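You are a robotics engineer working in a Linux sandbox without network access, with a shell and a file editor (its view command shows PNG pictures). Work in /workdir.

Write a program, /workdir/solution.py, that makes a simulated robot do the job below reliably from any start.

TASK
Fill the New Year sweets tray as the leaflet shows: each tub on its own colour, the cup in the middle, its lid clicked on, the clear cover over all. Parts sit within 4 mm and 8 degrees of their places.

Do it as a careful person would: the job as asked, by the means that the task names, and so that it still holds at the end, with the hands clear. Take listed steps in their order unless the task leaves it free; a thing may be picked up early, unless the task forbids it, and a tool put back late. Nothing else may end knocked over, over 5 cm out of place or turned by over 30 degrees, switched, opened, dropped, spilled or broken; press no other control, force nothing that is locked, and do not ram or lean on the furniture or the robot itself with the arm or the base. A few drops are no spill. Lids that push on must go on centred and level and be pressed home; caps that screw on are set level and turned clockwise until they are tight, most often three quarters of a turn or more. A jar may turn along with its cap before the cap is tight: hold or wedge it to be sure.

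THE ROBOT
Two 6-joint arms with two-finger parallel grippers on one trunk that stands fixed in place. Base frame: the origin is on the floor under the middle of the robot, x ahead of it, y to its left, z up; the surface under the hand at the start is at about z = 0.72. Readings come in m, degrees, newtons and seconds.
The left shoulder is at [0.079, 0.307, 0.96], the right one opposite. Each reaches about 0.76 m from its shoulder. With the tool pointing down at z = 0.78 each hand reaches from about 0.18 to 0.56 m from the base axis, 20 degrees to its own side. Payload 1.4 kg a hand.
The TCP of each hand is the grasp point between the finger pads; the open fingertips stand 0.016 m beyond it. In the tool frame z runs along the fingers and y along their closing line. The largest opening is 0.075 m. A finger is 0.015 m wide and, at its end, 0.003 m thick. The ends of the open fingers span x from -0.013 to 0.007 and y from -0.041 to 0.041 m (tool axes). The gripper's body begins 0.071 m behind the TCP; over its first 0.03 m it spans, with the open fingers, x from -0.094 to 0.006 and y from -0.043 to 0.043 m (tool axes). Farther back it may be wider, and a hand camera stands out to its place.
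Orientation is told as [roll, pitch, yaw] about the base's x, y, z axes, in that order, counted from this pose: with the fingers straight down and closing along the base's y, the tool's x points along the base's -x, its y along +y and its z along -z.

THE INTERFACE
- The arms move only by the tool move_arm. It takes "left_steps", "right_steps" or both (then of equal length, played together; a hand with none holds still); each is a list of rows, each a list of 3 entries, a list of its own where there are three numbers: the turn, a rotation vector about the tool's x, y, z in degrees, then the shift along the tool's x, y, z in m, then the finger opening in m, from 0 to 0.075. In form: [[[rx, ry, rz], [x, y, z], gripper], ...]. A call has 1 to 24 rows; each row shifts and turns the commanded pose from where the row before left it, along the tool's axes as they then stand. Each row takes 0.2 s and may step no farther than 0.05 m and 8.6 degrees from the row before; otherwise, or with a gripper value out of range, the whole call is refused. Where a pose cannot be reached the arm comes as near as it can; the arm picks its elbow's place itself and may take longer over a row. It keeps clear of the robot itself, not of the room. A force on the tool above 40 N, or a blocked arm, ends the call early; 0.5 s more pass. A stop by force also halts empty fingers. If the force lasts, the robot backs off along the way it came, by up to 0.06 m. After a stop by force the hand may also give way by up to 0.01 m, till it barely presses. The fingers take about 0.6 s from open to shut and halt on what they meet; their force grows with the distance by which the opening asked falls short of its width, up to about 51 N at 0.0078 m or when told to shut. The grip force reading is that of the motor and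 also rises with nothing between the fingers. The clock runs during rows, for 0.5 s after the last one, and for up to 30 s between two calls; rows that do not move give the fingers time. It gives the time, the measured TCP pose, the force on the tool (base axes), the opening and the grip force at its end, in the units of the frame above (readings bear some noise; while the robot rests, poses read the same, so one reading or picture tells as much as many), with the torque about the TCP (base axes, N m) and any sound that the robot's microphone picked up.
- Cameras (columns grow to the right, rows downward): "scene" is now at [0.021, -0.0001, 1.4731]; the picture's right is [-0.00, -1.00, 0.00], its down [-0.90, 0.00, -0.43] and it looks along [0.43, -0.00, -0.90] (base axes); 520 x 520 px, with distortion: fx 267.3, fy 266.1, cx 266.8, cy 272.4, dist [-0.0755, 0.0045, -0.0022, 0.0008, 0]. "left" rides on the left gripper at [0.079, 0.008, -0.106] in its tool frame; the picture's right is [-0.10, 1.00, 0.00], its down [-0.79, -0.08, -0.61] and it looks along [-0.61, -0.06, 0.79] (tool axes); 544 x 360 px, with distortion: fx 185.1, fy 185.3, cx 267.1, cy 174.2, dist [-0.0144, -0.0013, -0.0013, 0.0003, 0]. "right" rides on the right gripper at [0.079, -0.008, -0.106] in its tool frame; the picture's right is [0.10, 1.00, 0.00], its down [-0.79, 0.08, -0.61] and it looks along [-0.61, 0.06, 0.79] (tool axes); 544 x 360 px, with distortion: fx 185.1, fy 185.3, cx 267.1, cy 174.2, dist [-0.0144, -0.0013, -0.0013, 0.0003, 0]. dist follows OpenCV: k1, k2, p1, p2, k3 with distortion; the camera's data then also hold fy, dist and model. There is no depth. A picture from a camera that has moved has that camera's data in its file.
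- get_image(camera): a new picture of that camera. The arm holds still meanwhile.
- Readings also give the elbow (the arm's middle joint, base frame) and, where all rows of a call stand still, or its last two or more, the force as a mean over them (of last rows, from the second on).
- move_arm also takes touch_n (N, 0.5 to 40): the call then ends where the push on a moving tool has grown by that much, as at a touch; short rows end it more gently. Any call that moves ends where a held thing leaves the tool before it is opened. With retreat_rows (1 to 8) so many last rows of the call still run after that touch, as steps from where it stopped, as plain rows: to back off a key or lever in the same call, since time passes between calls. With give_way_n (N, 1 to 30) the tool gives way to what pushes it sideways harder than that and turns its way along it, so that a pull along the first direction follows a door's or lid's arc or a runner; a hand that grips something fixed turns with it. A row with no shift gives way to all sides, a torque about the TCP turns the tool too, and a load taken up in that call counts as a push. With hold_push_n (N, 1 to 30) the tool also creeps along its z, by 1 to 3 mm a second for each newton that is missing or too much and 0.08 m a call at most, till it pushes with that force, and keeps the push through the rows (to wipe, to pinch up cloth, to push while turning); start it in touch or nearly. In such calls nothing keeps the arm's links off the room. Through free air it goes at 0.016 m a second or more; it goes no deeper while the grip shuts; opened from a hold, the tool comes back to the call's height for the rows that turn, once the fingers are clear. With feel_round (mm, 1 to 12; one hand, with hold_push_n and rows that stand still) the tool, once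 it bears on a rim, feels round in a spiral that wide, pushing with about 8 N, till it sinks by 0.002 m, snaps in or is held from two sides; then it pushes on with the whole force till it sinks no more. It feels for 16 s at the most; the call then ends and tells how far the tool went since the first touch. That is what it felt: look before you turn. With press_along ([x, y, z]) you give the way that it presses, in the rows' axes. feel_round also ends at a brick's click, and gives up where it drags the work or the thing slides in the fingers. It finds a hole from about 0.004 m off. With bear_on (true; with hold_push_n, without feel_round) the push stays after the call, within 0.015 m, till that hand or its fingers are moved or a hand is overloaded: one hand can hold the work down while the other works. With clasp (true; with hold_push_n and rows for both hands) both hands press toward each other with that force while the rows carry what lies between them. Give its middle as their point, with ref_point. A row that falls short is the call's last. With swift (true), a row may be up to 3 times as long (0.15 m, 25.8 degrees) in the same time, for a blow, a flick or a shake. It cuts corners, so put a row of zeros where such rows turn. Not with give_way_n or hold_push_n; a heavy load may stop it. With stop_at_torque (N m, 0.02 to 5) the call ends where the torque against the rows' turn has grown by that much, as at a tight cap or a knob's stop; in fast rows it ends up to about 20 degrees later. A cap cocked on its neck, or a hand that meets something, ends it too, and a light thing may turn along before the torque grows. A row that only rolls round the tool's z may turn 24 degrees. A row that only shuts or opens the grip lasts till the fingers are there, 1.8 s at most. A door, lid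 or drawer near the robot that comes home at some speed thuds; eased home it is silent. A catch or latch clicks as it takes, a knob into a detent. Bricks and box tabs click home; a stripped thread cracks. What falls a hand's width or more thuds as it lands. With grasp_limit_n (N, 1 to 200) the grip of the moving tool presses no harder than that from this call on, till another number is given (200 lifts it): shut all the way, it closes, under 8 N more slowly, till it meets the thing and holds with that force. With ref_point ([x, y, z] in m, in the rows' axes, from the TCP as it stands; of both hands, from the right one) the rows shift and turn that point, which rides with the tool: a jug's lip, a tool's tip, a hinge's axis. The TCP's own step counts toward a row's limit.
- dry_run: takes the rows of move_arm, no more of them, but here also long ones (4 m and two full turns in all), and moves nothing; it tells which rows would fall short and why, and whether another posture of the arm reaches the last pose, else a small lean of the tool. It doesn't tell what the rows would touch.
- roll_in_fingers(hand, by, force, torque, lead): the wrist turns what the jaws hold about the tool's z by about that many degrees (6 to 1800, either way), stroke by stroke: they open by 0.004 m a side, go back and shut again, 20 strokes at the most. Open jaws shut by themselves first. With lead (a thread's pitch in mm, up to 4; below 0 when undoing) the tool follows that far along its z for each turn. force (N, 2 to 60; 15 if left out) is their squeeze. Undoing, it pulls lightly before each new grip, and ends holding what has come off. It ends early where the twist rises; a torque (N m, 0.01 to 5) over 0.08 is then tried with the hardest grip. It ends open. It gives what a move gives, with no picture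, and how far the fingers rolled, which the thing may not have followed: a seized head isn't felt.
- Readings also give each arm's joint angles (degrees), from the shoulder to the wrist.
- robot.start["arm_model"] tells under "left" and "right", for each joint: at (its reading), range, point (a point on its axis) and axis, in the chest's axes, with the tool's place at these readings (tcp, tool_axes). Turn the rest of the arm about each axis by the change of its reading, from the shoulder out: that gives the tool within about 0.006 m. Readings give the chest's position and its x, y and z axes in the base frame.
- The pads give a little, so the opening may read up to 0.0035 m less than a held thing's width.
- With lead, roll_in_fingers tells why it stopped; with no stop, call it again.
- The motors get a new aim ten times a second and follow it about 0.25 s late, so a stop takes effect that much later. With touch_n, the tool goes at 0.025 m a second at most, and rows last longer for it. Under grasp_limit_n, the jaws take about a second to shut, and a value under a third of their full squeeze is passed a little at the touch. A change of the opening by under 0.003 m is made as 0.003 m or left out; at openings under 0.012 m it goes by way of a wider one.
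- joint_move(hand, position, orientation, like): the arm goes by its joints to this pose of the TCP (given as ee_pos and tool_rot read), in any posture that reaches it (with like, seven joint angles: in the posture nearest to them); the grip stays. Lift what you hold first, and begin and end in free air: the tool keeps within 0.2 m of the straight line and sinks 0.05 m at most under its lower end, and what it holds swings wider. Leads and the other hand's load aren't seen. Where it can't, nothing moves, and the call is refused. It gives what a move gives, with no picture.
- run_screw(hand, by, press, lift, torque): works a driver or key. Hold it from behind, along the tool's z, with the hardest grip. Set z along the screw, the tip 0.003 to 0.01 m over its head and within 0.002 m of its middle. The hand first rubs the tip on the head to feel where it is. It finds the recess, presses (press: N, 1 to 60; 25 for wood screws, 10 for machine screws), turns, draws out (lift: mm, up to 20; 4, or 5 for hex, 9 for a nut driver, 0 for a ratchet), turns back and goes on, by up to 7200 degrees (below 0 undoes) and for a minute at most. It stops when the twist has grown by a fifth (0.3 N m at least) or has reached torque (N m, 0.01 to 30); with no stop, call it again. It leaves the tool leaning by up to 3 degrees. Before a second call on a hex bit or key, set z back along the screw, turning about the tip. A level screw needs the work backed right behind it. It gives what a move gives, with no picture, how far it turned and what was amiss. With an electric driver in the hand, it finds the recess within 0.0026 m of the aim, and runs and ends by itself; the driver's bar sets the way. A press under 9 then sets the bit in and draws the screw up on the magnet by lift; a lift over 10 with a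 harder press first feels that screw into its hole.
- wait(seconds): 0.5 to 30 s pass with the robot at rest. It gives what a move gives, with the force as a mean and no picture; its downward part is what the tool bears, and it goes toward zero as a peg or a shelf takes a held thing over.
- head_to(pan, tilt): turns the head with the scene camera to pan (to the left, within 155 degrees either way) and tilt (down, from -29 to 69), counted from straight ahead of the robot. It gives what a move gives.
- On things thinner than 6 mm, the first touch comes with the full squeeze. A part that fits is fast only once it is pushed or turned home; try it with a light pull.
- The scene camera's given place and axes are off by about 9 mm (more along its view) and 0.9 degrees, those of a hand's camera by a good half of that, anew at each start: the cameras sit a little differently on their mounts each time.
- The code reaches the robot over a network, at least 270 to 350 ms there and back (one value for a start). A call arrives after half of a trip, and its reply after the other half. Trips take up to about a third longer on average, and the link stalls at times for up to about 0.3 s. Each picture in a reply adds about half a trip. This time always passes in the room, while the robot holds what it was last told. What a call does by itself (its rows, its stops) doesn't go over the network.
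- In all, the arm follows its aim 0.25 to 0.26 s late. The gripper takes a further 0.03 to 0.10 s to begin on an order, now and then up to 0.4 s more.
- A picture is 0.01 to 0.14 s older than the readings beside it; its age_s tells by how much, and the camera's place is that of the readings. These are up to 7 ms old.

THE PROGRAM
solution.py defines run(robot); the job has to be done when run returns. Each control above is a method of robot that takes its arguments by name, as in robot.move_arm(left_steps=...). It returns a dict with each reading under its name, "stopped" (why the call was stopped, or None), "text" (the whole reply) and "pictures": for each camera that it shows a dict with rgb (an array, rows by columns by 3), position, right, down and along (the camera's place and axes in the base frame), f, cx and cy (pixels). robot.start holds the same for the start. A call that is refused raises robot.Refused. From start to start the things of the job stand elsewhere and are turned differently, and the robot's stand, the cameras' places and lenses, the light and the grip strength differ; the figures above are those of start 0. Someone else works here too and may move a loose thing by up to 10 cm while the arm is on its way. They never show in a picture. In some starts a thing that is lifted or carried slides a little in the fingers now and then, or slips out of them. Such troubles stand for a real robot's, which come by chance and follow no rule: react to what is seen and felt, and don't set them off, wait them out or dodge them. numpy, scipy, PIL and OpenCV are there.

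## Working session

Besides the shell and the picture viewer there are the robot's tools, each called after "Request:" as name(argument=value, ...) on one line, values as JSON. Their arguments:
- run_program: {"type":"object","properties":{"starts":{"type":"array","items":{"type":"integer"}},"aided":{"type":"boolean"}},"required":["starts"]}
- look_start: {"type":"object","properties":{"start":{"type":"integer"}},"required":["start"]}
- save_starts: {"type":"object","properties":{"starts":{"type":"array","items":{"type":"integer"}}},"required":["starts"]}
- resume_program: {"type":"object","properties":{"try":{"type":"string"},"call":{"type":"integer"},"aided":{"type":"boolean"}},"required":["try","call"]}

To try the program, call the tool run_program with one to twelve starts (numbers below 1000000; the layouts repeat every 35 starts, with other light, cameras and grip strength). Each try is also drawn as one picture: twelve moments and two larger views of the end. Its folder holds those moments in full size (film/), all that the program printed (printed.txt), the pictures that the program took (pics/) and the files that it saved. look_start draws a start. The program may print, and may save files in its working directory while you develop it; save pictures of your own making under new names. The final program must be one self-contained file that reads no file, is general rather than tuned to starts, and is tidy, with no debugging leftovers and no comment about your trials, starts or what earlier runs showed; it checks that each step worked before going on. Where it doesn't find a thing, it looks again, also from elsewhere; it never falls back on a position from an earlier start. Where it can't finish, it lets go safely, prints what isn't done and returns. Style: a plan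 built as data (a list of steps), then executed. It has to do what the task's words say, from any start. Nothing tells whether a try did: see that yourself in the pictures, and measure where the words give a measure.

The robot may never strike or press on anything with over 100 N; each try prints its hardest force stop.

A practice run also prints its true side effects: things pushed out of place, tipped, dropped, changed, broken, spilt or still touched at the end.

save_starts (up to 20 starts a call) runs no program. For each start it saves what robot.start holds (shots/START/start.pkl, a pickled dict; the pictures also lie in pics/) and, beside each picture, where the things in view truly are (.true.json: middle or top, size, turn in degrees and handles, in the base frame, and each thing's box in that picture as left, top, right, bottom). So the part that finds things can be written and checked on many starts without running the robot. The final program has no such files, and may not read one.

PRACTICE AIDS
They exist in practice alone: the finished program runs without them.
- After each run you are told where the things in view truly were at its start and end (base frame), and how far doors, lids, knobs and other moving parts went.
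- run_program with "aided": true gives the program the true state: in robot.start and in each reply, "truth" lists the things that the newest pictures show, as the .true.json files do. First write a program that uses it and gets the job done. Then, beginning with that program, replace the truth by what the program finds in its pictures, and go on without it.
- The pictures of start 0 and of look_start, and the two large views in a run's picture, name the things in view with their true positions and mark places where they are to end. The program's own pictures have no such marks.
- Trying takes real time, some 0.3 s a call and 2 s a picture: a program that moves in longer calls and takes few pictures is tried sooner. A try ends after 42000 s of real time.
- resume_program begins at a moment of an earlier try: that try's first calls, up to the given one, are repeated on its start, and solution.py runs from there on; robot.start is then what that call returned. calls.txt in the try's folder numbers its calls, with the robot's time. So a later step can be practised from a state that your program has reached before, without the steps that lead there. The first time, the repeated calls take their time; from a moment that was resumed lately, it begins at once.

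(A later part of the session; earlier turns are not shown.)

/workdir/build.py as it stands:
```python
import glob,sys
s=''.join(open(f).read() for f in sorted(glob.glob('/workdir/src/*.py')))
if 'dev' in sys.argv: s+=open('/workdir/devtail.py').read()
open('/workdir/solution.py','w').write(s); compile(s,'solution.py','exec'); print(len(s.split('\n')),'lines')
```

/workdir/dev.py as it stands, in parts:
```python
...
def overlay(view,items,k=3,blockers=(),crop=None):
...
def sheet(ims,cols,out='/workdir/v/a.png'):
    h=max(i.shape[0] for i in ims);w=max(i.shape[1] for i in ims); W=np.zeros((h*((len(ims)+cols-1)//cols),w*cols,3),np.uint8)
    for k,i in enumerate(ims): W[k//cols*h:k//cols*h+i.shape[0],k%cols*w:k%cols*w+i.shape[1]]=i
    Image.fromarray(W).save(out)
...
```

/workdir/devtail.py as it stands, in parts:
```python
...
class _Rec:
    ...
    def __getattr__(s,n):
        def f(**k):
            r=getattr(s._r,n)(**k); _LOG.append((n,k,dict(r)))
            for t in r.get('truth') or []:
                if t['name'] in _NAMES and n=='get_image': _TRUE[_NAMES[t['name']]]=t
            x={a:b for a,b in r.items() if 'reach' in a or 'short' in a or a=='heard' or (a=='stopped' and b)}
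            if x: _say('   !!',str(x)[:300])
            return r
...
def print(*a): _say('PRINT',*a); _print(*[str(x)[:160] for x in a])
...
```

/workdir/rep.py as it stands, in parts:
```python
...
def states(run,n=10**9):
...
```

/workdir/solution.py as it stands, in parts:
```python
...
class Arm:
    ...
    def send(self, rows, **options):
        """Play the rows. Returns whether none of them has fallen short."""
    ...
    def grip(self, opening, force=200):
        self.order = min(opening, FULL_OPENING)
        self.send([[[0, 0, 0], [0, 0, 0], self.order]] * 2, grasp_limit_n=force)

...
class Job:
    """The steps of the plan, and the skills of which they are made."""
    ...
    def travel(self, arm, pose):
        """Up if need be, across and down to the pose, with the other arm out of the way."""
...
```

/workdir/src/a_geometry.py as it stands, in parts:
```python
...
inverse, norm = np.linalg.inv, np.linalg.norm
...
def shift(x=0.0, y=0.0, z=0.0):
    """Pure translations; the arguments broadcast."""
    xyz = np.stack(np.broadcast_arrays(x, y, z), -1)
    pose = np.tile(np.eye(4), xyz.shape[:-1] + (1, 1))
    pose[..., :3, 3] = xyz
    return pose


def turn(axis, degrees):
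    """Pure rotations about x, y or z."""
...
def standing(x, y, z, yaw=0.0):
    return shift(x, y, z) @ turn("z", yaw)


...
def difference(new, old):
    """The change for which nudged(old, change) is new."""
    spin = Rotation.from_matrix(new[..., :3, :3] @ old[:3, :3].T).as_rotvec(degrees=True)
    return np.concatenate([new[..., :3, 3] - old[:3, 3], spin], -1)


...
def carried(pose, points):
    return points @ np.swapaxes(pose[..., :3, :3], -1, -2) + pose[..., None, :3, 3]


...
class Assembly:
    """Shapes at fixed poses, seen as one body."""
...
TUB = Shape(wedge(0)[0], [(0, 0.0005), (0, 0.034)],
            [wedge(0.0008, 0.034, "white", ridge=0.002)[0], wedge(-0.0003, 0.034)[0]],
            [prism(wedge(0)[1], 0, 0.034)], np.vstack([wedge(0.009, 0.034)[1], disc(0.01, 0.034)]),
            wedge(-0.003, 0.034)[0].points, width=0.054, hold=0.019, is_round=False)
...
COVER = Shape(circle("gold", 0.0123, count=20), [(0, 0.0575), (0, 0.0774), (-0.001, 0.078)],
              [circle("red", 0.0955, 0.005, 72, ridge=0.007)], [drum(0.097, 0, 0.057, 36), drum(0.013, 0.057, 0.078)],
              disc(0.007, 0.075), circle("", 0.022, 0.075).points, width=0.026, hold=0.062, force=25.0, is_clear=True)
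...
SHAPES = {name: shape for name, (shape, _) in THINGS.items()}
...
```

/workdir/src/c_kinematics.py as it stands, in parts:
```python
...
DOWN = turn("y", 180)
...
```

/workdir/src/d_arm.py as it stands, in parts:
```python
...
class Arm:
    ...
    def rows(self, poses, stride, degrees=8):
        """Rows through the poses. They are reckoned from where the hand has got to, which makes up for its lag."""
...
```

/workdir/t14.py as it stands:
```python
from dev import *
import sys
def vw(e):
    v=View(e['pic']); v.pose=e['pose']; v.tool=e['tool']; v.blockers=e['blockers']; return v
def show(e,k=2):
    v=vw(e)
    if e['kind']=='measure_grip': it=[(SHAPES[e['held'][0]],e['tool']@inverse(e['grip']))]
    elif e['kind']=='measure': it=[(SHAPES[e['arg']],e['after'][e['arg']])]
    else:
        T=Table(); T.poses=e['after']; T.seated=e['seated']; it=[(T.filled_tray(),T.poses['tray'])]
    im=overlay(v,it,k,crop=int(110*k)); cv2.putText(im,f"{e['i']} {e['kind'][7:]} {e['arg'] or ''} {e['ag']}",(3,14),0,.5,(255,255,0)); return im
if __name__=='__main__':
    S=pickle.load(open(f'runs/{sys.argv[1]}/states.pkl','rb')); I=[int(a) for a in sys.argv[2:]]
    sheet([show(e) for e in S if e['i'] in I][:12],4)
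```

View /workdir/runs/011_start1/film.png

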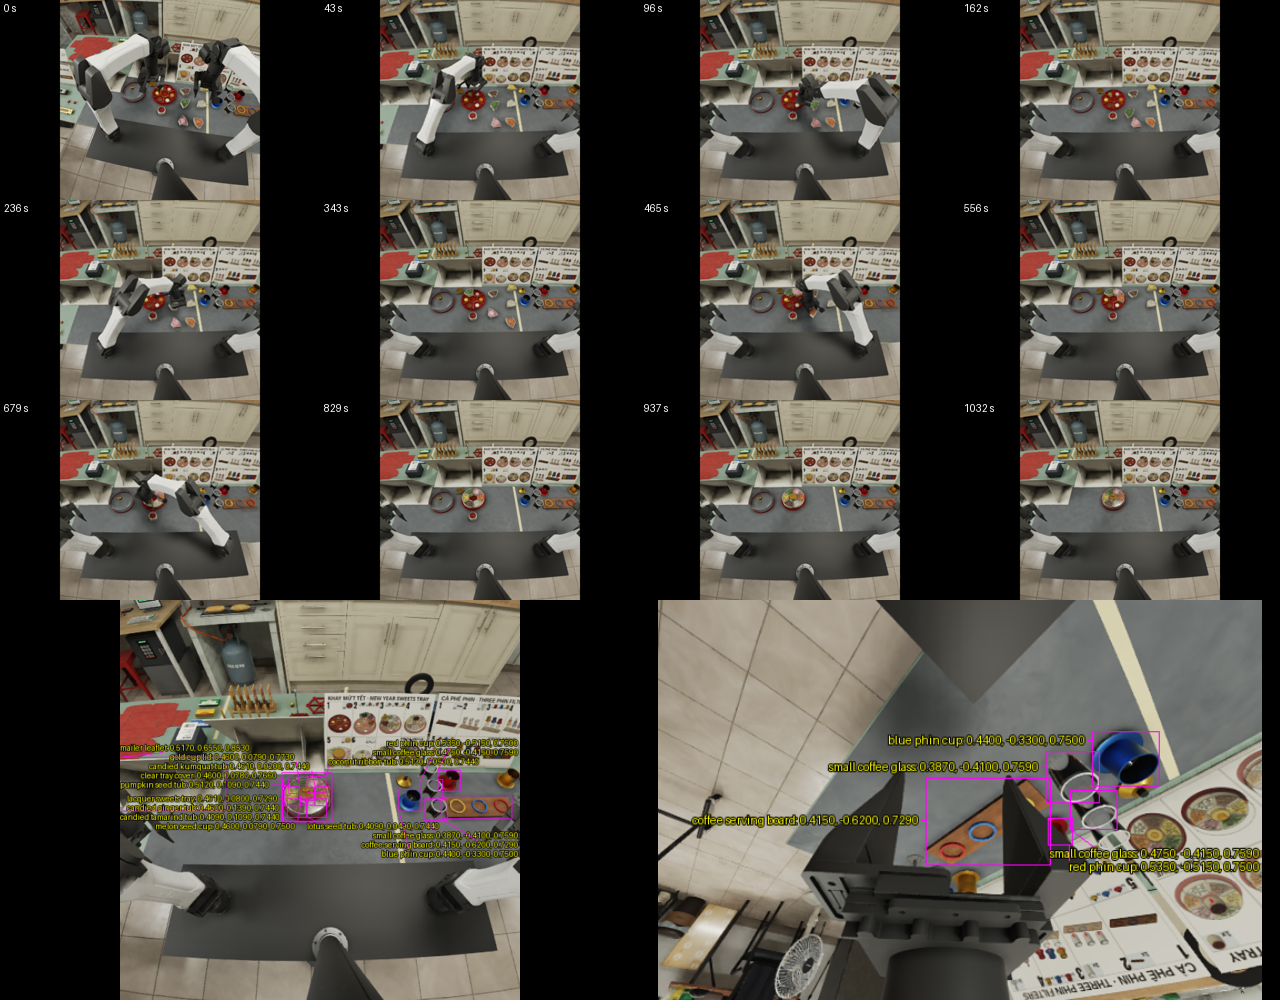

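```bash
cd /workdir; grep -v 'cal ag' runs/011_start1/log.txt | grep -v 'settle 0.001' | sed 's/true \[.*\] [-0-9.]* //; s/pick \[.*//' | cut -c1-150 | sed -n '14,230p'
```

```text
[50]    !! {'every row is in reach': ''}
[53]    !! {'every row is in reach': ''}
[57]    !! {'every row is in reach': ''}
[63]    !! {'every row is in reach': ''}
[69]    !! {'every row is in reach': ''}
[74] errors left [0.63, -0.45, 0.9, 1.69, -0.68, -1.03] [5.0, -5.9, -2.9, 0.3, -0.2, -0.0]
[74] errors right [0.15, -0.22, 0.62, 0.74, 0.13, 0.59] [6.2, -0.6, -5.6, -0.1, -0.8, 0.0]
[74] head [-10.6, 11.3, -23.3, -0.3, 0.2, -0.1] {'green tub': np.float64(30.0), 'pink tub': np.float64(330.0), 'orange tub': np.float64(270.0), 'white
[75]  discover green tub err [-2.8, 1.7, 0.3] yaw -1.3 tilt 0.1/0 true [0.398, -0.084, 0.737] -119.0
[75]  discover pink tub err [-4.7, 0.1, 0.3] yaw -0.5 tilt 0.2/0 true [0.251, -0.082, 0.737] -57.0
[75]  discover orange tub err [-3.7, -1.9, 0.3] yaw 0.6 tilt 0.2/0 true [0.26, -0.193, 0.737] 121.0
[75]  discover white tub err [-0.5, 0.5, 0.1] yaw 1.8 tilt 0.1/0 true [0.408, -0.212, 0.737] -161.0
[75]  discover brown tub err [-2.8, 1.8, 0.3] yaw -1.3 tilt 0.2/0 true [0.5, -0.082, 0.737] 14.0
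[75]  discover yellow tub err [-2.3, 3.5, 0.0] yaw 1.8 tilt 0.1/0 true [0.565, -0.239, 0.737] -179.0
[75]  discover cup err [-6.3, 1.7, 0.3] yaw 0.0 tilt 0.0/0 true [0.306, 0.078, 0.743] 34.0
[75]  discover lid err [-8.3, 4.6, 0.4] yaw 0.0 tilt 0.1/0 true [0.545, 0.198, 0.725] 180.0
[75]  discover cover err [-8.1, 5.0, -0.1] yaw 0.0 tilt 0.1/0 true [0.441, 0.328, 0.759] -91.0
[75] == survey t None cpu 18 seated 0 missing []
[75] plan green tub* right lean 5 cant 0 tilt 0 cost 9.3 
[76]    !! {'every row is in reach': ''}
[81]  measure green tub False 0.16 err [59.2, -41.3, 0.3] yaw 2.7 tilt 0.1/0 
[81] PRINT place green tub: the green tub is not where it was seen
[82]    !! {'every row is in reach': ''}
[87]  discover green tub err [-3.0, 0.3, 0.3] yaw 1.7 tilt 0.2/0 true [0.336, -0.041, 0.737] -123.0
[87] == survey t None cpu 29 seated 0 missing []
[87] plan green tub* right lean 5 cant 0 tilt 0 cost 8.9 
[88]    !! {'every row is in reach': ''}
[92]  measure green tub True 0.98 err [-6.9, 0.4, 0.5] yaw 1.5 tilt 0.6/0 
[92]  measure pink tub True 1.0 err [-7.5, -1.2, -0.1] yaw 0.7 tilt 0.6/0 
[92]  measure cup True 1.0 err [-8.7, 1.1, 0.5] yaw 0.0 tilt 0.4/0 
[92] plan green tub* right lean 5 cant -0 tilt 0 cost 7.9 
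[100]    sink [-1.0, -0.4, 0.2, -0.4, 0.3, 0.0] [-0.6, 0.5, -0.4]
[103]    shut 0.0522 7.0
[105]    !! {'every row is in reach': ''}
[107]  grip [0.93, 0.93] err [-6.0, 0.5, 1.1] yaw 1.2 tilt 0.8/1 slid [0.7, 0.7, 0.3, 0.5, 0.1, 0.2]
[113]    settle 0.0005 3 [-0.2, -0.4, -1.0, -0.1, 0.1, -0.1]
[117]    sink [0.3, 0.7, 0.8, -0.0, -0.2, 0.0] [0.8, 2.0, 2.7]
[122]  measure green tub True 0.98 err [-5.9, 0.8, 1.1] yaw 0.6 tilt 0.5/0 
[123]    !! {'every row is in reach': ''}
[126] == survey t None cpu 32 seated 0 missing []
[126] plan green tub left lean 25 cant 0 tilt 0 cost 3.4 
[127]    !! {'every row is in reach': ''}
[131]  measure green tub True 0.85 err [-6.0, -0.3, 3.3] yaw 0.6 tilt 1.0/0 
[131]  measure brown tub True 0.88 err [-4.2, -0.5, 2.2] yaw 0.3 tilt 1.3/0 
[131]  measure pink tub True 0.85 err [-7.9, -2.9, 2.8] yaw 0.3 tilt 1.0/0 
[131]  measure white tub True 0.67 err [-3.7, -8.1, 2.8] yaw 2.5 tilt 0.8/0 
[131] plan green tub left lean 25 cant -0 tilt 0 cost 0.9 
[135]    sink [-0.1, 0.6, -0.9, 0.2, -0.0, 0.1] [-5.4, 4.4, 1.7]
[136]    shut 0.0516 12.3
[139]    !! {'every row is in reach': ''}
[142]  grip [0.62, 0.64] err [-6.1, 2.8, 0.1] yaw -0.4 tilt 1.9/1 slid [0.2, -1.0, 1.7, -1.6, -0.4, -1.1]
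[142]  tray 0.83 err [-6.3, 3.0, 0.7] yaw 1.1 tilt 0.3/0 true [0.46, 0.08, 0.729] -90.0
[154]    settle 0.0005 8 [-1.2, -0.3, -0.8, 0.1, 0.2, -0.1]
[157]    sink [0.8, -0.6, 0.9, 0.0, -0.2, -0.0] [-0.4, 0.4, 0.5]
[162]  tray 0.86 err [-6.1, 2.4, 1.0] yaw 1.3 tilt 0.4/0 true [0.46, 0.08, 0.729] -90.0
[162]  measure green tub True 0.87 err [-6.9, 3.6, 1.8] yaw 0.7 tilt 1.5/0 off [-0.4, -0.4, 0.9, -1.4, 0.1, 0.4]
[163]    !! {'every row is in reach': ''}
[165] == survey t None cpu 37 seated 1 missing []
[165] plan pink tub* left lean -10 cant -0 tilt 0 cost 10.1 
[166]    !! {'every row is in reach': ''}
[170]  measure pink tub True 0.99 err [-8.1, -1.5, 3.2] yaw 0.8 tilt 0.3/0 
[170]  measure orange tub True 0.98 err [-5.6, -3.2, 4.1] yaw 1.3 tilt 1.0/0 
[170] plan pink tub* left lean -10 cant -0 tilt 0 cost 8.9 
[177]    sink [0.4, -0.1, 0.2, -0.1, -0.1, -0.1] [1.0, -0.9, 0.5]
[178]    shut 0.0522 7.7
[181]    !! {'every row is in reach': ''}
[184]  grip [0.77, 0.8] err [-6.9, -0.9, -1.2] yaw 1.7 tilt 4.4/0 slid [0.1, -1.3, -0.4, -4.4, 0.5, 0.6]
[193]    settle 0.0005 3 [0.3, -0.1, -0.2, 0.1, -0.1, -0.0]
[195]    sink [1.1, -0.8, 1.0, -0.2, -0.1, 0.0] [0.0, 0.0, -0.9]
[199]  measure pink tub True 0.98 err [-6.3, 0.0, 3.2] yaw 0.7 tilt 0.5/0 
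[200]    !! {'every row is in reach': ''}
[203] == survey t None cpu 40 seated 1 missing []
[203] plan pink tub right lean 30 cant -0 tilt 0 cost 3.1 
[204]    !! {'every row is in reach': ''}
[208]  measure pink tub True 0.91 err [-6.9, 1.1, -0.4] yaw 0.3 tilt 0.5/0 
[208] plan pink tub right lean 30 cant -0 tilt 0 cost 1.2 
[214]    sink [1.4, 0.7, 0.2, 0.0, 0.1, -0.0] [-0.1, 0.1, 0.2]
[217]    shut 0.0522 7.5
[220]    !! {'every row is in reach': ''}
[224]  grip [0.64, 0.64] err [-4.1, 2.7, 1.1] yaw 1.6 tilt 1.2/1 slid [-0.5, 2.2, 1.1, 1.2, -0.2, 1.3]
[224]  tray 0.8 err [-4.7, 2.3, 1.3] yaw 0.9 tilt 0.3/0 true [0.46, 0.08, 0.729] -90.0
[236]    settle 0.0005 8 [-0.6, 1.9, -0.7, 0.0, 0.0, 0.0]
[238]    sink [0.1, 0.7, 0.6, 0.6, -0.0, 0.1] [0.2, 1.5, 3.0]
[243]  tray 0.74 err [-5.6, 2.5, 2.1] yaw 1.1 tilt 0.5/0 true [0.46, 0.08, 0.729] -90.0
[243]  measure pink tub True 0.9 err [-5.9, 1.9, 2.4] yaw 0.4 tilt 0.6/0 off [0.2, -0.3, 0.3, 0.3, 0.0, -0.7]
[244]    !! {'every row is in reach': ''}
[249] == survey t None cpu 45 seated 2 missing []
[249] plan orange tub left lean 20 cant 8 tilt 0 cost 7.9 
[250]    !! {'every row is in reach': ''}
[253]  measure orange tub True 0.84 err [-6.7, -4.3, 5.6] yaw 0.8 tilt 1.4/0 
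[253] plan orange tub left lean 20 cant 7 tilt 0 cost 5.1 
[255]    !! {'left hand out of reach, approached as far as the arm can': "row 1 (row 1: the arm would meet the robot's body; short by 0.003 m and 0.0 
[256]    !! {'left hand out of reach, approached as far as the arm can': "row 1 (row 1: the arm would meet the robot's body; short by 0.006 m and 0.0 
[257]    !! {'left hand out of reach, approached as far as the arm can': "row 1 (row 1: the arm would meet the robot's body; short by 0.004 m and 0.0 
[258]    !! {'left hand out of reach, approached as far as the arm can': "row 1 (row 1: the arm would meet the robot's body; short by 0.005 m and 0.0 
[259]    !! {'left hand out of reach, approached as far as the arm can': "row 1 (row 1: the arm would meet the robot's body; short by 0.004 m and 0.0 
[260]    !! {'left hand out of reach, approached as far as the arm can': "row 1 (row 1: the arm would meet the robot's body; short by 0.004 m and 0.0 
[260]    sink [-1.1, -1.0, 27.4, -0.1, 0.1, -0.3] [-1.0, 1.8, 0.5]
[260] PRINT place orange tub: the fingers do not get down beside the orange tub
[261]    !! {'every row is in reach': ''}
[265] == survey t None cpu 47 seated 2 missing []
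[265] plan orange tub* right lean -5 cant 0 tilt 0 cost 8.9 
[266]    !! {'every row is in reach': ''}
[270]  measure orange tub True 1.0 err [-8.8, -1.5, 0.6] yaw 1.4 tilt 0.4/0 
[270] plan orange tub* right lean -10 cant 0 tilt 0 cost 7.9 
[276]    sink [-0.0, 0.4, -0.9, -0.2, -0.5, 0.1] [0.8, -0.5, 2.2]
[277]    shut 0.0522 7.8
[279]    !! {'every row is in reach': ''}
[281]  grip [0.75, 0.77] err [-11.0, 0.9, 0.5] yaw 3.5 tilt 2.7/1 slid [1.3, 0.2, -0.5, 3.1, -0.3, 2.2]
[289]    settle 0.0005 3 [0.5, 0.2, -0.6, -0.1, 0.2, 0.0]
[291]    sink [-1.3, -0.3, 0.8, -0.0, 0.2, 0.1] [0.2, -0.2, 1.5]
[295]  measure orange tub True 1.0 err [-8.7, -0.1, 2.0] yaw 0.9 tilt 0.5/0 
[296]    !! {'every row is in reach': ''}
[299] == survey t None cpu 50 seated 2 missing []
[299] plan orange tub left lean 10 cant -0 tilt 0 cost 2.8 
[300]    !! {'every row is in reach': ''}
[302]    settle 0.004 0 [2.2, 0.4, 7.9, -0.5, -0.7, 0.1]
[304]  measure orange tub True 0.94 err [-6.8, -0.7, 3.0] yaw 0.6 tilt 0.9/0 
[304]  measure cup True 0.87 err [-8.5, -0.1, 0.5] yaw 0.0 tilt 0.5/0 
[304] plan orange tub left lean 10 cant -0 tilt 0 cost 0.2 
[310]    sink [-0.4, 0.1, 0.8, -0.0, 0.0, -0.2] [0.0, -1.5, 0.7]
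[311]    shut 0.0513 12.5
[314]    !! {'every row is in reach': ''}
[318]  grip [0.65, 0.62] err [-4.5, 4.3, -2.6] yaw 2.4 tilt 2.2/1 slid [-0.1, -1.4, -1.1, -2.2, 1.5, 1.2]
[318]  tray 0.78 err [-5.8, 3.8, 1.3] yaw 1.3 tilt 0.3/0 true [0.46, 0.08, 0.729] -90.0
[328]    settle 0.0005 5 [-0.3, 0.0, 0.3, 0.2, 0.0, -0.1]
[330]    sink [0.6, 0.6, -1.0, -0.0, 0.2, 0.2] [3.7, -3.2, -1.4]
[335]  tray 0.81 err [-6.6, 2.5, 1.6] yaw 1.1 tilt 0.5/0 true [0.46, 0.08, 0.729] -90.0
[335]  measure orange tub True 1.0 err [-6.2, 2.7, 2.2] yaw 1.0 tilt 1.1/0 off [-0.5, 0.5, 0.6, 1.0, 0.0, -1.1]
[336]    !! {'every row is in reach': ''}
[340] == survey t None cpu 55 seated 3 missing []
[340] plan white tub right lean 0 cant 0 tilt 0 cost 10.3 
[341]    !! {'every row is in reach': ''}
[344]  measure white tub True 0.97 err [-5.2, 0.4, -0.5] yaw 1.1 tilt 0.4/0 
[344] plan white tub left lean 45 cant -0 tilt 0 cost 8.5 
[345]    !! {'every row is in reach': ''}
[349]    !! {'every row is in reach': ''}
[353]  measure white tub True 0.76 err [-3.0, -3.5, 5.7] yaw 1.0 tilt 1.0/0 
[353] plan white tub left lean 45 cant -0 tilt 0 cost 7.0 
[363]    sink [-0.4, 0.9, -2.1, 0.4, 0.2, 0.0] [-3.7, 4.4, 1.8]
[366]    shut 0.0519 9.8
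[369]    !! {'every row is in reach': ''}
[373]  grip [0.48, 0.44] err [-6.2, 2.0, 1.4] yaw 0.0 tilt 2.9/1 slid [-0.1, -0.4, 1.1, 1.9, -0.7, 0.0]
[373]  tray 0.74 err [-5.9, 2.5, 1.1] yaw 1.7 tilt 0.3/0 true [0.46, 0.08, 0.729] -90.0
[377]    settle 0.0005 2 [-0.1, 0.4, -0.7, 0.2, 0.1, 0.0]
[380]    sink [0.4, 0.3, 0.9, -0.3, -0.0, 0.1] [-1.9, 1.0, 2.1]
[385]  tray 0.73 err [-7.3, 2.1, 1.5] yaw 0.7 tilt 0.5/0 true [0.461, 0.08, 0.729] -89.0
[385]  measure white tub True 0.78 err [-6.7, 2.4, 1.4] yaw 0.2 tilt 0.8/0 off [-0.4, -0.7, 0.2, 0.4, 0.1, -0.5]
[386]    !! {'every row is in reach': ''}
[388] == survey t None cpu 68 seated 4 missing []
[388] plan brown tub right lean 20 cant 1 tilt 0 cost 3.1 
[389]    !! {'every row is in reach': ''}
[394]  measure brown tub True 0.9 err [-7.5, 2.0, 1.1] yaw 1.1 tilt 0.7/0 
[394] plan brown tub right lean 20 cant 0 tilt 0 cost 1.6 
[399]    sink [-0.9, -0.5, -0.5, 0.1, -0.1, -0.2] [2.2, 1.1, 1.1]
[401]    shut 0.0522 7.7
[404]    !! {'every row is in reach': ''}
[409]  grip [0.81, 0.8] err [-5.8, 3.4, 2.7] yaw 0.8 tilt 0.6/2 slid [-0.2, -2.2, 0.5, -1.4, -0.5, -0.2]
[409]  tray 0.81 err [-5.2, 3.7, 3.0] yaw 1.2 tilt 0.9/0 true [0.461, 0.08, 0.729] -89.0
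[416]    settle 0.0005 3 [0.3, -0.0, -0.8, -0.1, 0.1, -0.1]
[418]    sink [1.7, 1.6, 0.3, 0.3, -0.1, -0.1] [0.4, 0.9, -0.8]
[423]  tray 0.79 err [-6.1, 3.8, 3.4] yaw 1.3 tilt 0.8/0 true [0.461, 0.08, 0.729] -89.0
[423]  measure brown tub True 0.94 err [-6.4, 2.8, 4.1] yaw 1.0 tilt 1.1/0 off [-1.1, -0.8, 0.7, -0.5, 0.2, -0.3]
[424]    !! {'every row is in reach': ''}
[427] == survey t None cpu 72 seated 5 missing []
[427] plan yellow tub* right lean 15 cant -0 tilt 0 cost 19.0 
[428]    !! {'every row is in reach': ''}
[435]  measure yellow tub True 0.92 err [-4.5, 0.9, -0.4] yaw 0.9 tilt 0.4/0 
[435] plan yellow tub* right lean 15 cant 0 tilt 0 cost 17.0 
[443]    sink [-0.6, -0.1, 0.2, 0.1, -0.0, -0.0] [-2.1, -0.2, 0.3]
[444]    shut 0.0522 7.4
[448]    !! {'every row is in reach': ''}
[452]  grip [0.55, 0.71] err [-6.1, 0.1, -0.7] yaw 0.2 tilt 2.0/1 slid [1.1, -3.1, 3.2, -2.0, -0.3, -0.6]
[460]    settle 0.0005 2 [-0.0, -0.2, -0.3, -0.2, -0.2, 0.1]
[462]    sink [-0.3, 0.4, 0.6, 0.2, 0.1, -0.1] [2.2, 2.5, 0.7]
[466]  measure yellow tub True 0.92 err [-8.0, 0.8, 0.5] yaw 0.7 tilt 0.7/0 
[467]    !! {'every row is in reach': ''}
[470] == survey t None cpu 75 seated 5 missing []
[470] plan yellow tub left lean 10 cant 0 tilt 0 cost 2.2 
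[471]    !! {'every row is in reach': ''}
[476]  measure yellow tub True 0.97 err [-6.5, -0.9, 3.3] yaw 0.4 tilt 1.0/0 
[476] plan yellow tub left lean 10 cant 0 tilt 0 cost 0.2 
[482]    sink [-0.0, -1.1, 0.4, -0.1, -0.2, -0.1] [0.6, 0.3, 0.4]
[484]    shut 0.0519 8.9
[487]    !! {'every row is in reach': ''}
[491]  grip [0.43, 0.63] err [-6.7, 5.2, -4.0] yaw -0.9 tilt 3.0/1 slid [-0.6, -2.4, -2.4, 2.0, 2.2, -1.3]
[491]  tray 0.95 err [-6.6, 4.8, 0.0] yaw 1.1 tilt 0.2/0 true [0.461, 0.08, 0.729] -89.0
[499]    settle 0.0005 2 [-0.4, -0.1, -0.7, 0.1, 0.3, 0.0]
[501]    sink [1.0, -1.1, -0.6, -0.3, -0.6, -0.1] [-0.6, -0.8, -0.4]
[506]  tray 0.94 err [-7.1, 3.9, 0.7] yaw 0.9 tilt 0.3/0 true [0.461, 0.08, 0.729] -89.0
[506]  measure yellow tub True 0.99 err [-7.9, 3.8, 1.2] yaw 0.6 tilt 1.1/0 off [-0.5, -0.5, 1.0, -0.8, 0.2, 0.7]
[507]    !! {'every row is in reach': ''}
[509] == survey t None cpu 79 seated 6 missing []
[509] plan cup left lean 15 cant 0 tilt 0 cost 4.1 
[510]    !! {'every row is in reach': ''}
[513]  measure cup True 0.91 err [-7.8, 1.2, 0.9] yaw 0.0 tilt 0.3/0 
[513] plan cup left lean 20 cant 0 tilt 0 cost 3.1 
[519]    sink [0.8, 0.4, -0.6, -0.2, -0.2, 0.1] [-1.4, -0.2, 0.4]
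[520]    shut 0.0531 9.2
[523]    !! {'every row is in reach': ''}
[527]  grip [0.67, 0.65] err [-5.9, 4.4, 1.4] yaw 0.0 tilt 0.9/1 slid [0.3, 2.1, 1.0, 1.4, -0.5, -0.0]
[527]  tray 0.96 err [-6.1, 3.6, 0.9] yaw 1.1 tilt 0.6/0 true [0.461, 0.08, 0.729] -89.0
[536]    settle 0.0005 3 [-0.1, 0.5, -0.7, 0.1, 0.2, 0.0]
[538]    sink [-0.4, -1.4, 0.7, -0.0, -0.1, -0.1] [-5.0, 2.5, 0.3]
[542]  tray 0.93 err [-6.4, 3.0, 1.0] yaw 0.9 tilt 0.5/0 true [0.461, 0.08, 0.729] -89.0
[542]  measure cup True 0.91 err [-7.9, 4.9, 2.5] yaw 0.0 tilt 0.5/0 off [-1.3, 0.9, 1.9, 0.3, -0.1, 0.2]
[543]    !! {'every row is in reach': ''}
[545] == survey t None cpu 82 seated 7 missing []
[545] plan lid left lean 35 cant -0 tilt 0 cost 9.7 
[546]    !! {'every row is in reach': ''}
[549]  measure lid True 0.9 err [-10.1, 4.7, 1.5] yaw 0.0 tilt 0.2/0 
[549] plan lid left lean 35 cant -0 tilt 0 cost 7.0 
[556]    sink [2.1, -0.2, 0.9, -0.0, -0.3, -0.0] [-1.0, -0.3, 0.9]
[559]    shut 0.0563 12.3
[561]    !! {'every row is in reach': ''}
[564]  grip [0.35, 0.68] err [-5.5, 3.3, -0.1] yaw 0.0 tilt 3.2/1 slid [-1.4, 6.4, 0.4, 3.0, 0.1, 0.0]
[564]  tray 0.89 err [-7.0, 2.2, 1.0] yaw 1.0 tilt 0.5/0 true [0.461, 0.08, 0.729] -89.0
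```

```bash
cd /workdir && sed -i "s/if 'reach' in a or 'short' in a or/if 'out of reach' in a or 'short' in a or/" devtail.py && cat > lg.sh <<'E'
#!/bin/bash
# lg.sh RUN FROM TO : compact log between call numbers
awk -v a=${2:-0} -v b=${3:-99999} '{n=substr($1,2)+0; if(n>=a&&n<=b) print}' runs/$1*/log.txt | grep -v 'cal ag\|every row\|settle 0.001' | sed "s/ true \[.*\] [-0-9.]* / /; s/ true \[.*//; s/pick \[.*//; s/, /,/g; s/hand out of reach,approached as far as the arm can/OOR/" | cut -c1-${W:-140}
E
chmod +x lg.sh; ./lg.sh 011 556; OMP_NUM_THREADS=1 timeout 500 python rep.py 011_start1; cat > t15.py <<'E'
from t14 import *
import glob
S=pickle.load(open(glob.glob(f'runs/{sys.argv[1]}*/states.pkl')[0],'rb')); ims=[]
for e in S:
    if e['kind']=='measure_grip' and e['i'] in [int(a) for a in sys.argv[2:]]:
        v=vw(e); sh=SHAPES[e['held'][0]]; 
        if sh is TUB: sh=Assembly([(sh,np.diag([.963,1,1,1]))])
        ims.append(np.vstack([overlay(v,[(sh,e['tool']@inverse(g))],3 if sh is not COVER else 1.2,crop=160) for g in (e['held'][1],e['grip'])]))
sheet(ims,min(len(ims),5))
E
python t15.py 011 184 224 452 491 564
```

```text
[556]    sink [2.1,-0.2,0.9,-0.0,-0.3,-0.0] [-1.0,-0.3,0.9]
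[559]    shut 0.0563 12.3
[564]  grip [0.35,0.68] err [-5.5,3.3,-0.1] yaw 0.0 tilt 3.2/1 slid [-1.4,6.4,0.4,3.0,0.1,0.0]
[564]  tray 0.89 err [-7.0,2.2,1.0] yaw 1.0 tilt 0.5/0
[572]    settle 0.0005 3 [0.1,0.5,-0.9,-0.0,-0.2,0.2]
[575]    sink [0.7,-0.6,0.1,-0.0,-0.4,-0.1] [0.6,0.0,-0.5]
[579]  tray 0.86 err [-6.1,3.8,1.0] yaw 1.2 tilt 0.5/0
[579]  measure lid True 0.73 err [-7.1,4.5,-0.1] yaw 0.0 tilt 1.3/0 off [-0.3,-1.3,-1.1,-0.8,-0.5,-0.2]
[583] == survey t None cpu 85 seated 8 missing []
[584]    shut 0.0 42.8
[596]    !! {'heard': 'snap'}
[600]  tray 0.93 err [-7.5,2.5,0.8] yaw 0.9 tilt 0.4/0
[600]  measure lid True 0.92 err [-7.1,2.8,-0.3] yaw 0.0 tilt 1.3/0 off [0.5,-1.3,-2.1,-1.6,-0.8,-0.2]
[603] == survey t None cpu 87 seated 8 missing []
[603] plan cover left lean 5 cant -0 tilt 0 cost 0.8 
[607]  measure cover True 0.62 err [-10.6,5.1,0.0] yaw 0.0 tilt 1.3/0 
[607] plan cover left lean 5 cant 0 tilt 0 cost 0.3 
[613]    sink [0.6,-0.0,0.3,-0.0,-0.1,0.0] [-0.1,0.3,1.7]
[614]    shut 0.0241 23.9
[622]  grip [0.52,0.7] err [-4.0,6.9,3.6] yaw 0.0 tilt 1.3/1 slid [0.2,0.1,5.3,0.8,-0.7,-0.0]
[622]  tray 0.88 err [-6.4,3.9,0.9] yaw 0.4 tilt 0.7/0
[630]    settle 0.0005 4 [0.3,0.1,0.1,-0.0,-0.1,0.1]
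[634]    sink [0.8,-1.0,2.7,-0.0,-0.3,-0.0] [1.2,-0.3,3.5]
[639]  tray 0.9 err [-7.4,1.5,1.0] yaw 0.1 tilt 0.6/0
[639]  measure cover True 0.61 err [-5.3,4.1,-0.3] yaw 0.0 tilt 2.7/0 off [1.3,2.4,-0.7,3.1,-0.6,0.3]
[643] == survey t None cpu 89 seated 9 missing []
```

View /workdir/v/a.png

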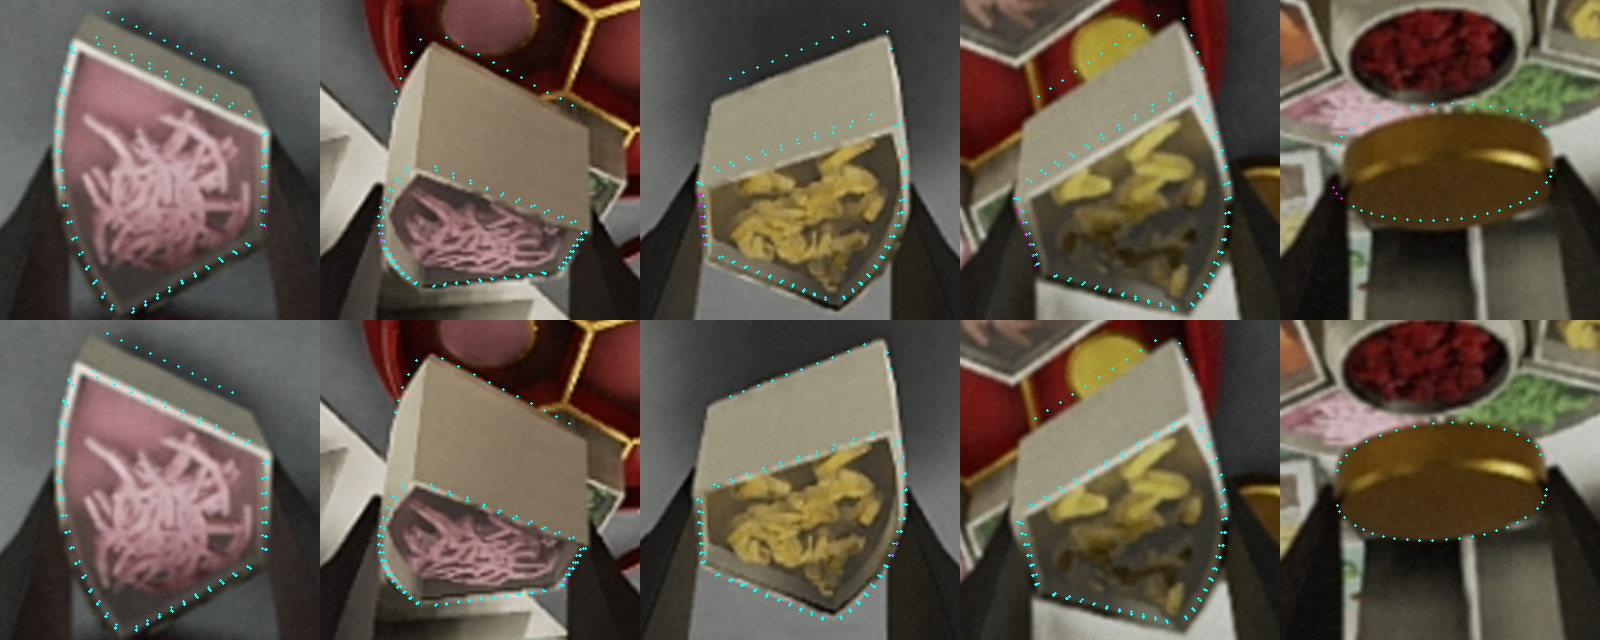

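```bash
cd /workdir && cat > t19.py <<'E'
from t14 import *
import glob
d=glob.glob(f'runs/{sys.argv[1]}*')[0]
st,log=pickle.load(open(d+'/log.pkl','rb')); S=pickle.load(open(d+'/states.pkl','rb'))
def rd(r,h):
    ro,pi,ya=r[h+'_tool_rot']; return standing(*r[h+'_ee_pos'],ya)@turn('y',pi)@turn('x',ro)@DOWN
p6=lambda d:np.round(d*[1e3,1e3,1e3,1,1,1],1).tolist()
for i,(n,k,r) in enumerate(log):
    if n=='move_arm' and k.get('grasp_limit_n',200)<200:
        h=[a for a in k if 'steps' in a][0][:-6]; j=max(j for j in range(i) if log[j][0]=='move_arm')
        e=[e for e in S if e['i']>i and e['kind']=='measure_grip'][0]; m=[m for m in S if m['i']<i and m['kind']=='measure' and m['arg']==e['held'][0]][-1]
        sh=SHAPES[e['held'][0]]; c=np.array([[0,0,sh.height/2]])
        slid=carried(inverse(e['grip']),c)[0]-carried(inverse(e['held'][1]),c)[0]
        g=e['held'][1]; lean=np.degrees(np.arctan2(-g[2,0],-g[2,2]))
        print(i+1,h[0],e['held'][0][:6],f'lean {lean:.0f}','moved in tool',p6(difference(inverse(rd(log[j][2],h))@rd(r,h),shift())),'slid in tool',(slid*1e3).round(1), 'roll',round(r[h+'_joint angles'][6]))
E
python t19.py 011
```

```text
103 r green  lean 5 moved in tool [0.6, -0.5, -0.3, -0.0, 0.1, -0.2] slid in tool [-0.5 -0.8 -0.2] roll 71
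136 l green  lean 25 moved in tool [1.4, -0.5, 2.0, 0.3, -0.4, -0.2] slid in tool [-1.2  0.  -1.3] roll -42
178 l pink t lean -10 moved in tool [-0.5, 1.3, 2.0, -0.4, 0.2, -0.2] slid in tool [-0.1 -0.2  0.4] roll 88
217 r pink t lean 30 moved in tool [1.2, -0.3, 0.2, -0.0, -0.0, -0.2] slid in tool [-2.1  0.6 -0. ] roll -9
277 r orange lean -10 moved in tool [1.4, -0.0, 1.3, -0.1, 0.5, 0.1] slid in tool [-0.8  1.2  0.4] roll -3
311 l orange lean 10 moved in tool [0.6, -1.4, 2.7, 0.4, 0.1, -0.2] slid in tool [ 0.9 -0.4  1. ] roll -98
366 l white  lean 45 moved in tool [0.2, -1.7, -0.3, 0.3, 0.4, 0.0] slid in tool [-0.1  0.3 -1.4] roll -12
401 r brown  lean 20 moved in tool [0.8, -0.5, 1.1, 0.4, -0.1, -0.4] slid in tool [-1.9 -0.3  0.1] roll 105
444 r yellow lean 15 moved in tool [0.8, 0.8, 3.8, -0.3, -0.0, -0.0] slid in tool [-3.2  1.  -2.4] roll -86
484 l yellow lean 10 moved in tool [2.6, -0.2, 1.8, 0.1, 0.4, -0.0] slid in tool [-2.6  0.   2.9] roll 4
520 l cup lean 20 moved in tool [0.9, 0.4, 0.9, -0.1, 0.3, 0.1] slid in tool [-1.8 -0.1 -0.4] roll 90
559 l lid lean 35 moved in tool [2.8, 0.1, 0.1, -0.1, 0.4, 0.1] slid in tool [-5.2  1.4  3.2] roll 10
614 l cover lean 5 moved in tool [1.9, 0.9, 2.3, -0.3, 0.3, -0.2] slid in tool [-0.   0.3 -5.3] roll 34
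```

```bash
cd /workdir && cat > t20.py <<'E'
from t14 import *
import glob
d=glob.glob(f'runs/{sys.argv[1]}*')[0]
st,log=pickle.load(open(d+'/log.pkl','rb'))
def rd(r,h):
    ro,pi,ya=r[h+'_tool_rot']; return standing(*r[h+'_ee_pos'],ya)@turn('y',pi)@turn('x',ro)@DOWN
mm=lambda d:np.round(d[:3]*1e3,1).tolist()
last=st
for i,(n,k,r) in enumerate(log):
    if n=='move_arm':
        h=[a for a in k if 'steps' in a][0][:-6]; rows=np.array([x[1] for x in k[h+'_steps']]); P=rd(last,h)
        if int(sys.argv[2])<=i+1<=int(sys.argv[3]): print(i+1,h[0],len(rows),'cmd',mm(P[:3,:3]@rows.sum(0)),'got',mm(difference(rd(r,h),P)),'dt',round(r.get('time',0)-last.get('time',0),2),k[h+'_steps'][0][2])
        last=r
print([k for k in last])
E
python t20.py 011 143 161; python t20.py 011 436 446; python t20.py 011 550 560
```

```text
143 l 1 cmd [0.7, 1.1, -2.1] got [1.4, 2.5, -2.2] dt 0 0
144 l 1 cmd [-0.7, -1.4, 0.1] got [-0.4, -2.4, 0.1] dt 0 0
145 l 1 cmd [-0.3, 1.0, -0.0] got [0.1, 0.4, 0.1] dt 0 0
146 l 1 cmd [-0.4, 0.6, -10.2] got [-0.8, 0.9, -9.9] dt 0 0
147 l 1 cmd [0.4, -0.4, -5.3] got [1.0, -0.9, -4.6] dt 0 0
148 l 1 cmd [-0.6, 0.5, -0.7] got [-1.9, 2.8, -2.9] dt 0 0
149 l 1 cmd [1.3, -2.3, 2.2] got [1.5, -2.9, 1.8] dt 0 0
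150 l 1 cmd [-0.2, 0.6, 0.4] got [0.2, 0.0, 0.0] dt 0 0
151 l 1 cmd [-0.4, 0.6, 0.4] got [0.1, 0.5, 0.0] dt 0 0
152 l 1 cmd [-0.5, 0.1, 0.4] got [-2.2, 1.0, -0.4] dt 0 0
153 l 1 cmd [1.7, -0.9, 0.8] got [3.3, -0.3, 0.6] dt 0 0
154 l 1 cmd [-1.6, -0.6, 0.2] got [-2.8, -0.9, -0.7] dt 0 0
155 l 3 cmd [1.2, 0.4, -12.0] got [2.2, 0.0, -8.3] dt 0 0
156 l 1 cmd [-1.0, 0.3, -5.9] got [0.1, -1.5, -3.8] dt 0 0
157 l 1 cmd [-1.1, 1.8, -2.1] got [-0.3, 1.2, -1.2] dt 0 0
158 l 2 cmd [0.0, 0.0, 0.0] got [0.5, -0.2, 0.0] dt 0 0.063
159 l 2 cmd [-0.1, 0.0, 40.2] got [-1.7, 1.3, 32.5] dt 0 0.063
160 l 1 cmd [1.6, -1.3, 7.7] got [1.3, -1.6, 7.0] dt 0 0.063
161 l 2 cmd [0.0, 0.0, 0.0] got [-0.1, 0.0, 0.0] dt 0 0.075
['stopped', 'text', 't', 'left_ee_pos', 'left_tool_rot', 'left_contact_force', 'left_torque', 'left_opening', 'left_grip_force', 'left_joint angles', 'left_elbow', 'right_ee_pos', 'right_tool_rot', 'right_contact_force', 'right_torque', 'right_opening', 'right_grip_force', 'right_joint angles', 'right_elbow', "left joints allow a turn about the tool's z of", 'chest position', 'chest axes', 'head pan, tilt', 'truth', 'pictures']
436 r 1 cmd [-6.2, -2.1, -4.6] got [-8.2, -1.4, -8.8] dt 0 0.075
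437 r 1 cmd [2.0, -0.7, 4.2] got [2.1, -1.8, 4.6] dt 0 0.075
438 r 1 cmd [0.0, 1.1, -17.4] got [1.0, 1.6, -12.7] dt 0 0.075
439 r 1 cmd [-1.0, -0.5, -4.7] got [0.4, -0.5, -3.1] dt 0 0.075
440 r 1 cmd [-1.4, 0.0, -1.6] got [0.3, 1.2, -0.2] dt 0 0.075
441 r 1 cmd [-1.7, -1.2, -1.4] got [-1.7, -3.0, -2.3] dt 0 0.075
442 r 3 cmd [0.0, 1.8, -12.0] got [-1.0, 1.5, -12.5] dt 0 0.075
443 r 2 cmd [1.1, 0.3, -9.7] got [0.5, 0.2, -9.5] dt 0 0.075
444 r 2 cmd [0.0, 0.0, 0.0] got [-0.7, 0.2, -3.9] dt 0 0
445 r 1 cmd [-0.1, -0.0, 25.0] got [-5.7, 1.0, 16.6] dt 0 0
446 r 1 cmd [5.6, -1.0, 8.4] got [8.5, -1.2, 14.7] dt 0 0
['stopped', 'text', 't', 'left_ee_pos', 'left_tool_rot', 'left_contact_force', 'left_torque', 'left_opening', 'left_grip_force', 'left_joint angles', 'left_elbow', 'right_ee_pos', 'right_tool_rot', 'right_contact_force', 'right_torque', 'right_opening', 'right_grip_force', 'right_joint angles', 'right_elbow', "left joints allow a turn about the tool's z of", 'chest position', 'chest axes', 'head pan, tilt', 'truth', 'pictures']
550 l 2 cmd [-1.1, 2.3, 4.8] got [0.7, 1.2, 2.6] dt 0 0.075
551 l 1 cmd [-1.7, 1.1, 2.2] got [-0.2, 0.8, 2.3] dt 0 0.075
552 l 1 cmd [-1.5, 0.3, -23.3] got [0.2, 0.0, -16.6] dt 0 0.075
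553 l 1 cmd [-1.7, 0.3, -6.7] got [-4.2, 0.1, -8.4] dt 0 0.075
554 l 1 cmd [2.5, 0.2, 1.7] got [3.1, 0.2, 1.9] dt 0 0.075
555 l 3 cmd [-0.6, 0.0, -12.1] got [-1.5, 1.1, -12.2] dt 0 0.075
556 l 1 cmd [0.9, -1.1, -5.1] got [3.0, -1.3, -4.2] dt 0 0.075
557 l 1 cmd [-2.1, 0.2, -0.9] got [-0.7, -0.9, -0.7] dt 0 0.075
558 l 1 cmd [-1.4, 1.1, -0.2] got [0.4, 2.6, 0.3] dt 0 0.075
559 l 2 cmd [0.0, 0.0, 0.0] got [-2.2, 0.2, -1.8] dt 0 0
560 l 1 cmd [-0.0, 0.0, 25.2] got [-2.3, 0.5, 19.7] dt 0 0
['stopped', 'text', 't', 'left_ee_pos', 'left_tool_rot', 'left_contact_force', 'left_torque', 'left_opening', 'left_grip_force', 'left_joint angles', 'left_elbow', 'right_ee_pos', 'right_tool_rot', 'right_contact_force', 'right_torque', 'right_opening', 'right_grip_force', 'right_joint angles', 'right_elbow', "left joints allow a turn about the tool's z of", 'chest position', 'chest axes', 'head pan, tilt', 'truth', 'pictures']
```

```bash
cd /workdir && cat > exp012.py <<'E'

def run(robot):
    job=Job(robot); arm=job.arms['left']; out=[]
    def mv(d,zeros=0,tag='',rows=1):
        P=arm.reading; v=P[:3,:3].T@(np.array(d)*1e-3)/rows
        t0=arm.reply['t']; arm.send([[[0,0,0],v.tolist(),arm.order]]*rows+[[[0,0,0],[0,0,0],arm.order]]*zeros)
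        out.append(f"{tag} cmd {d} r{rows} z{zeros} got {np.round(difference(arm.reading,P)[:3]*1e3,1).tolist()} dt {arm.reply['t']-t0:.1f}")
    def wt(s):
        P=arm.reading; arm.reply=robot.wait(seconds=s); out.append(f"   wait {s} got {np.round(difference(arm.reading,P)[:3]*1e3,1).tolist()}")
    job.travel(arm,standing(0.45,0.1,0.87,-30)@turn('y',-15)@DOWN)
    wt(1);wt(1)
    for z in (0,3):
        mv([0,0,-20],z); wt(.5); wt(1); mv([0,0,0]); mv([0,0,0]); mv([0,0,0],5)
        for k in range(5): mv([1,0,0],z); wt(.5)
        for k in range(5): mv([0,-1,0],z)
        mv([0,0,0]); mv([0,0,0])
        for k in range(5): mv([-1,0,0],z)
        mv([0,0,20],z); mv([0,0,0]); wt(1)
    mv([0,0,-20],0,rows=10); mv([0,0,0]); mv([0,0,0])
    for o in (0.06,0.075):
        P=arm.reading; arm.grip(o,12); out.append(f"grip got {np.round(difference(arm.reading,P)[:3]*1e3,1).tolist()}")
    open('log.txt','w').write('\n'.join(out))
E
python build.py; cat exp012.py >> solution.py
```

```text
1407 lines
```

Request:
run_program(starts=[1], aided=true)

```text
start 1: the program ran to its end; ended at 113 s after 79 calls; force stops 0; side effects: none; picture: runs/012_start1/film.png
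truly, at the start (base frame, m): lacquer sweets tray middle [0.46, 0.08, 0.729], turned -90.0 degrees; candied kumquat tub middle [0.26, -0.193, 0.737], turned 121.0 degrees; coconut ribbon tub middle [0.251, -0.082, 0.737], turned -57.0 degrees; pumpkin seed tub middle [0.398, -0.084, 0.737], turned -119.0 degrees; candied ginger tub middle [0.565, -0.239, 0.737], turned -179.0 degrees; candied tamarind tub middle [0.5, -0.082, 0.737], turned 14.0 degrees; lotus seed tub middle [0.408, -0.212, 0.737], turned -161.0 degrees; melon seed cup middle [0.306, 0.078, 0.743], turned 34.0 degrees; clear tray cover middle [0.441, 0.328, 0.759], turned -91.0 degrees; gold cup lid middle [0.545, 0.198, 0.725], turned 180.0 degrees; blue phin cup middle [0.44, -0.33, 0.75], turned -90.0 degrees; small coffee glass middle [0.387, -0.41, 0.759], turned -90.0 degrees; gold phin lid middle [0.545, -0.33, 0.737], turned -90.0 degrees; small coffee glass middle [0.475, -0.415, 0.759], turned -90.0 degrees; lantern leaflet middle [0.686, 0.22, 0.853], turned 90.0 degrees
truly, at the end (base frame, m): lacquer sweets tray middle [0.46, 0.08, 0.729], turned -90.0 degrees; candied kumquat tub middle [0.26, -0.193, 0.737], turned 121.0 degrees; coconut ribbon tub middle [0.251, -0.082, 0.737], turned -57.0 degrees; pumpkin seed tub middle [0.398, -0.084, 0.737], turned -119.0 degrees; candied ginger tub middle [0.565, -0.239, 0.737], turned -179.0 degrees; candied tamarind tub middle [0.5, -0.082, 0.737], turned 14.0 degrees; lotus seed tub middle [0.408, -0.212, 0.737], turned -161.0 degrees; melon seed cup middle [0.306, 0.078, 0.743], turned 34.0 degrees; clear tray cover middle [0.441, 0.328, 0.759], turned -91.0 degrees; gold cup lid middle [0.545, 0.198, 0.725], turned 180.0 degrees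; lantern leaflet middle [0.686, 0.22, 0.853], turned 90.0 degrees; small coffee glass middle [0.387, -0.41, 0.759], turned -90.0 degrees; coffee serving board middle [0.415, -0.62, 0.729], turned -90.0 degrees; small coffee glass middle [0.475, -0.415, 0.759], turned -90.0 degrees; blue phin cup middle [0.44, -0.33, 0.75], turned -90.0 degrees; sweets tray leaflet middle [0.708, -0.204, 0.853], turned -90.0 degrees
```

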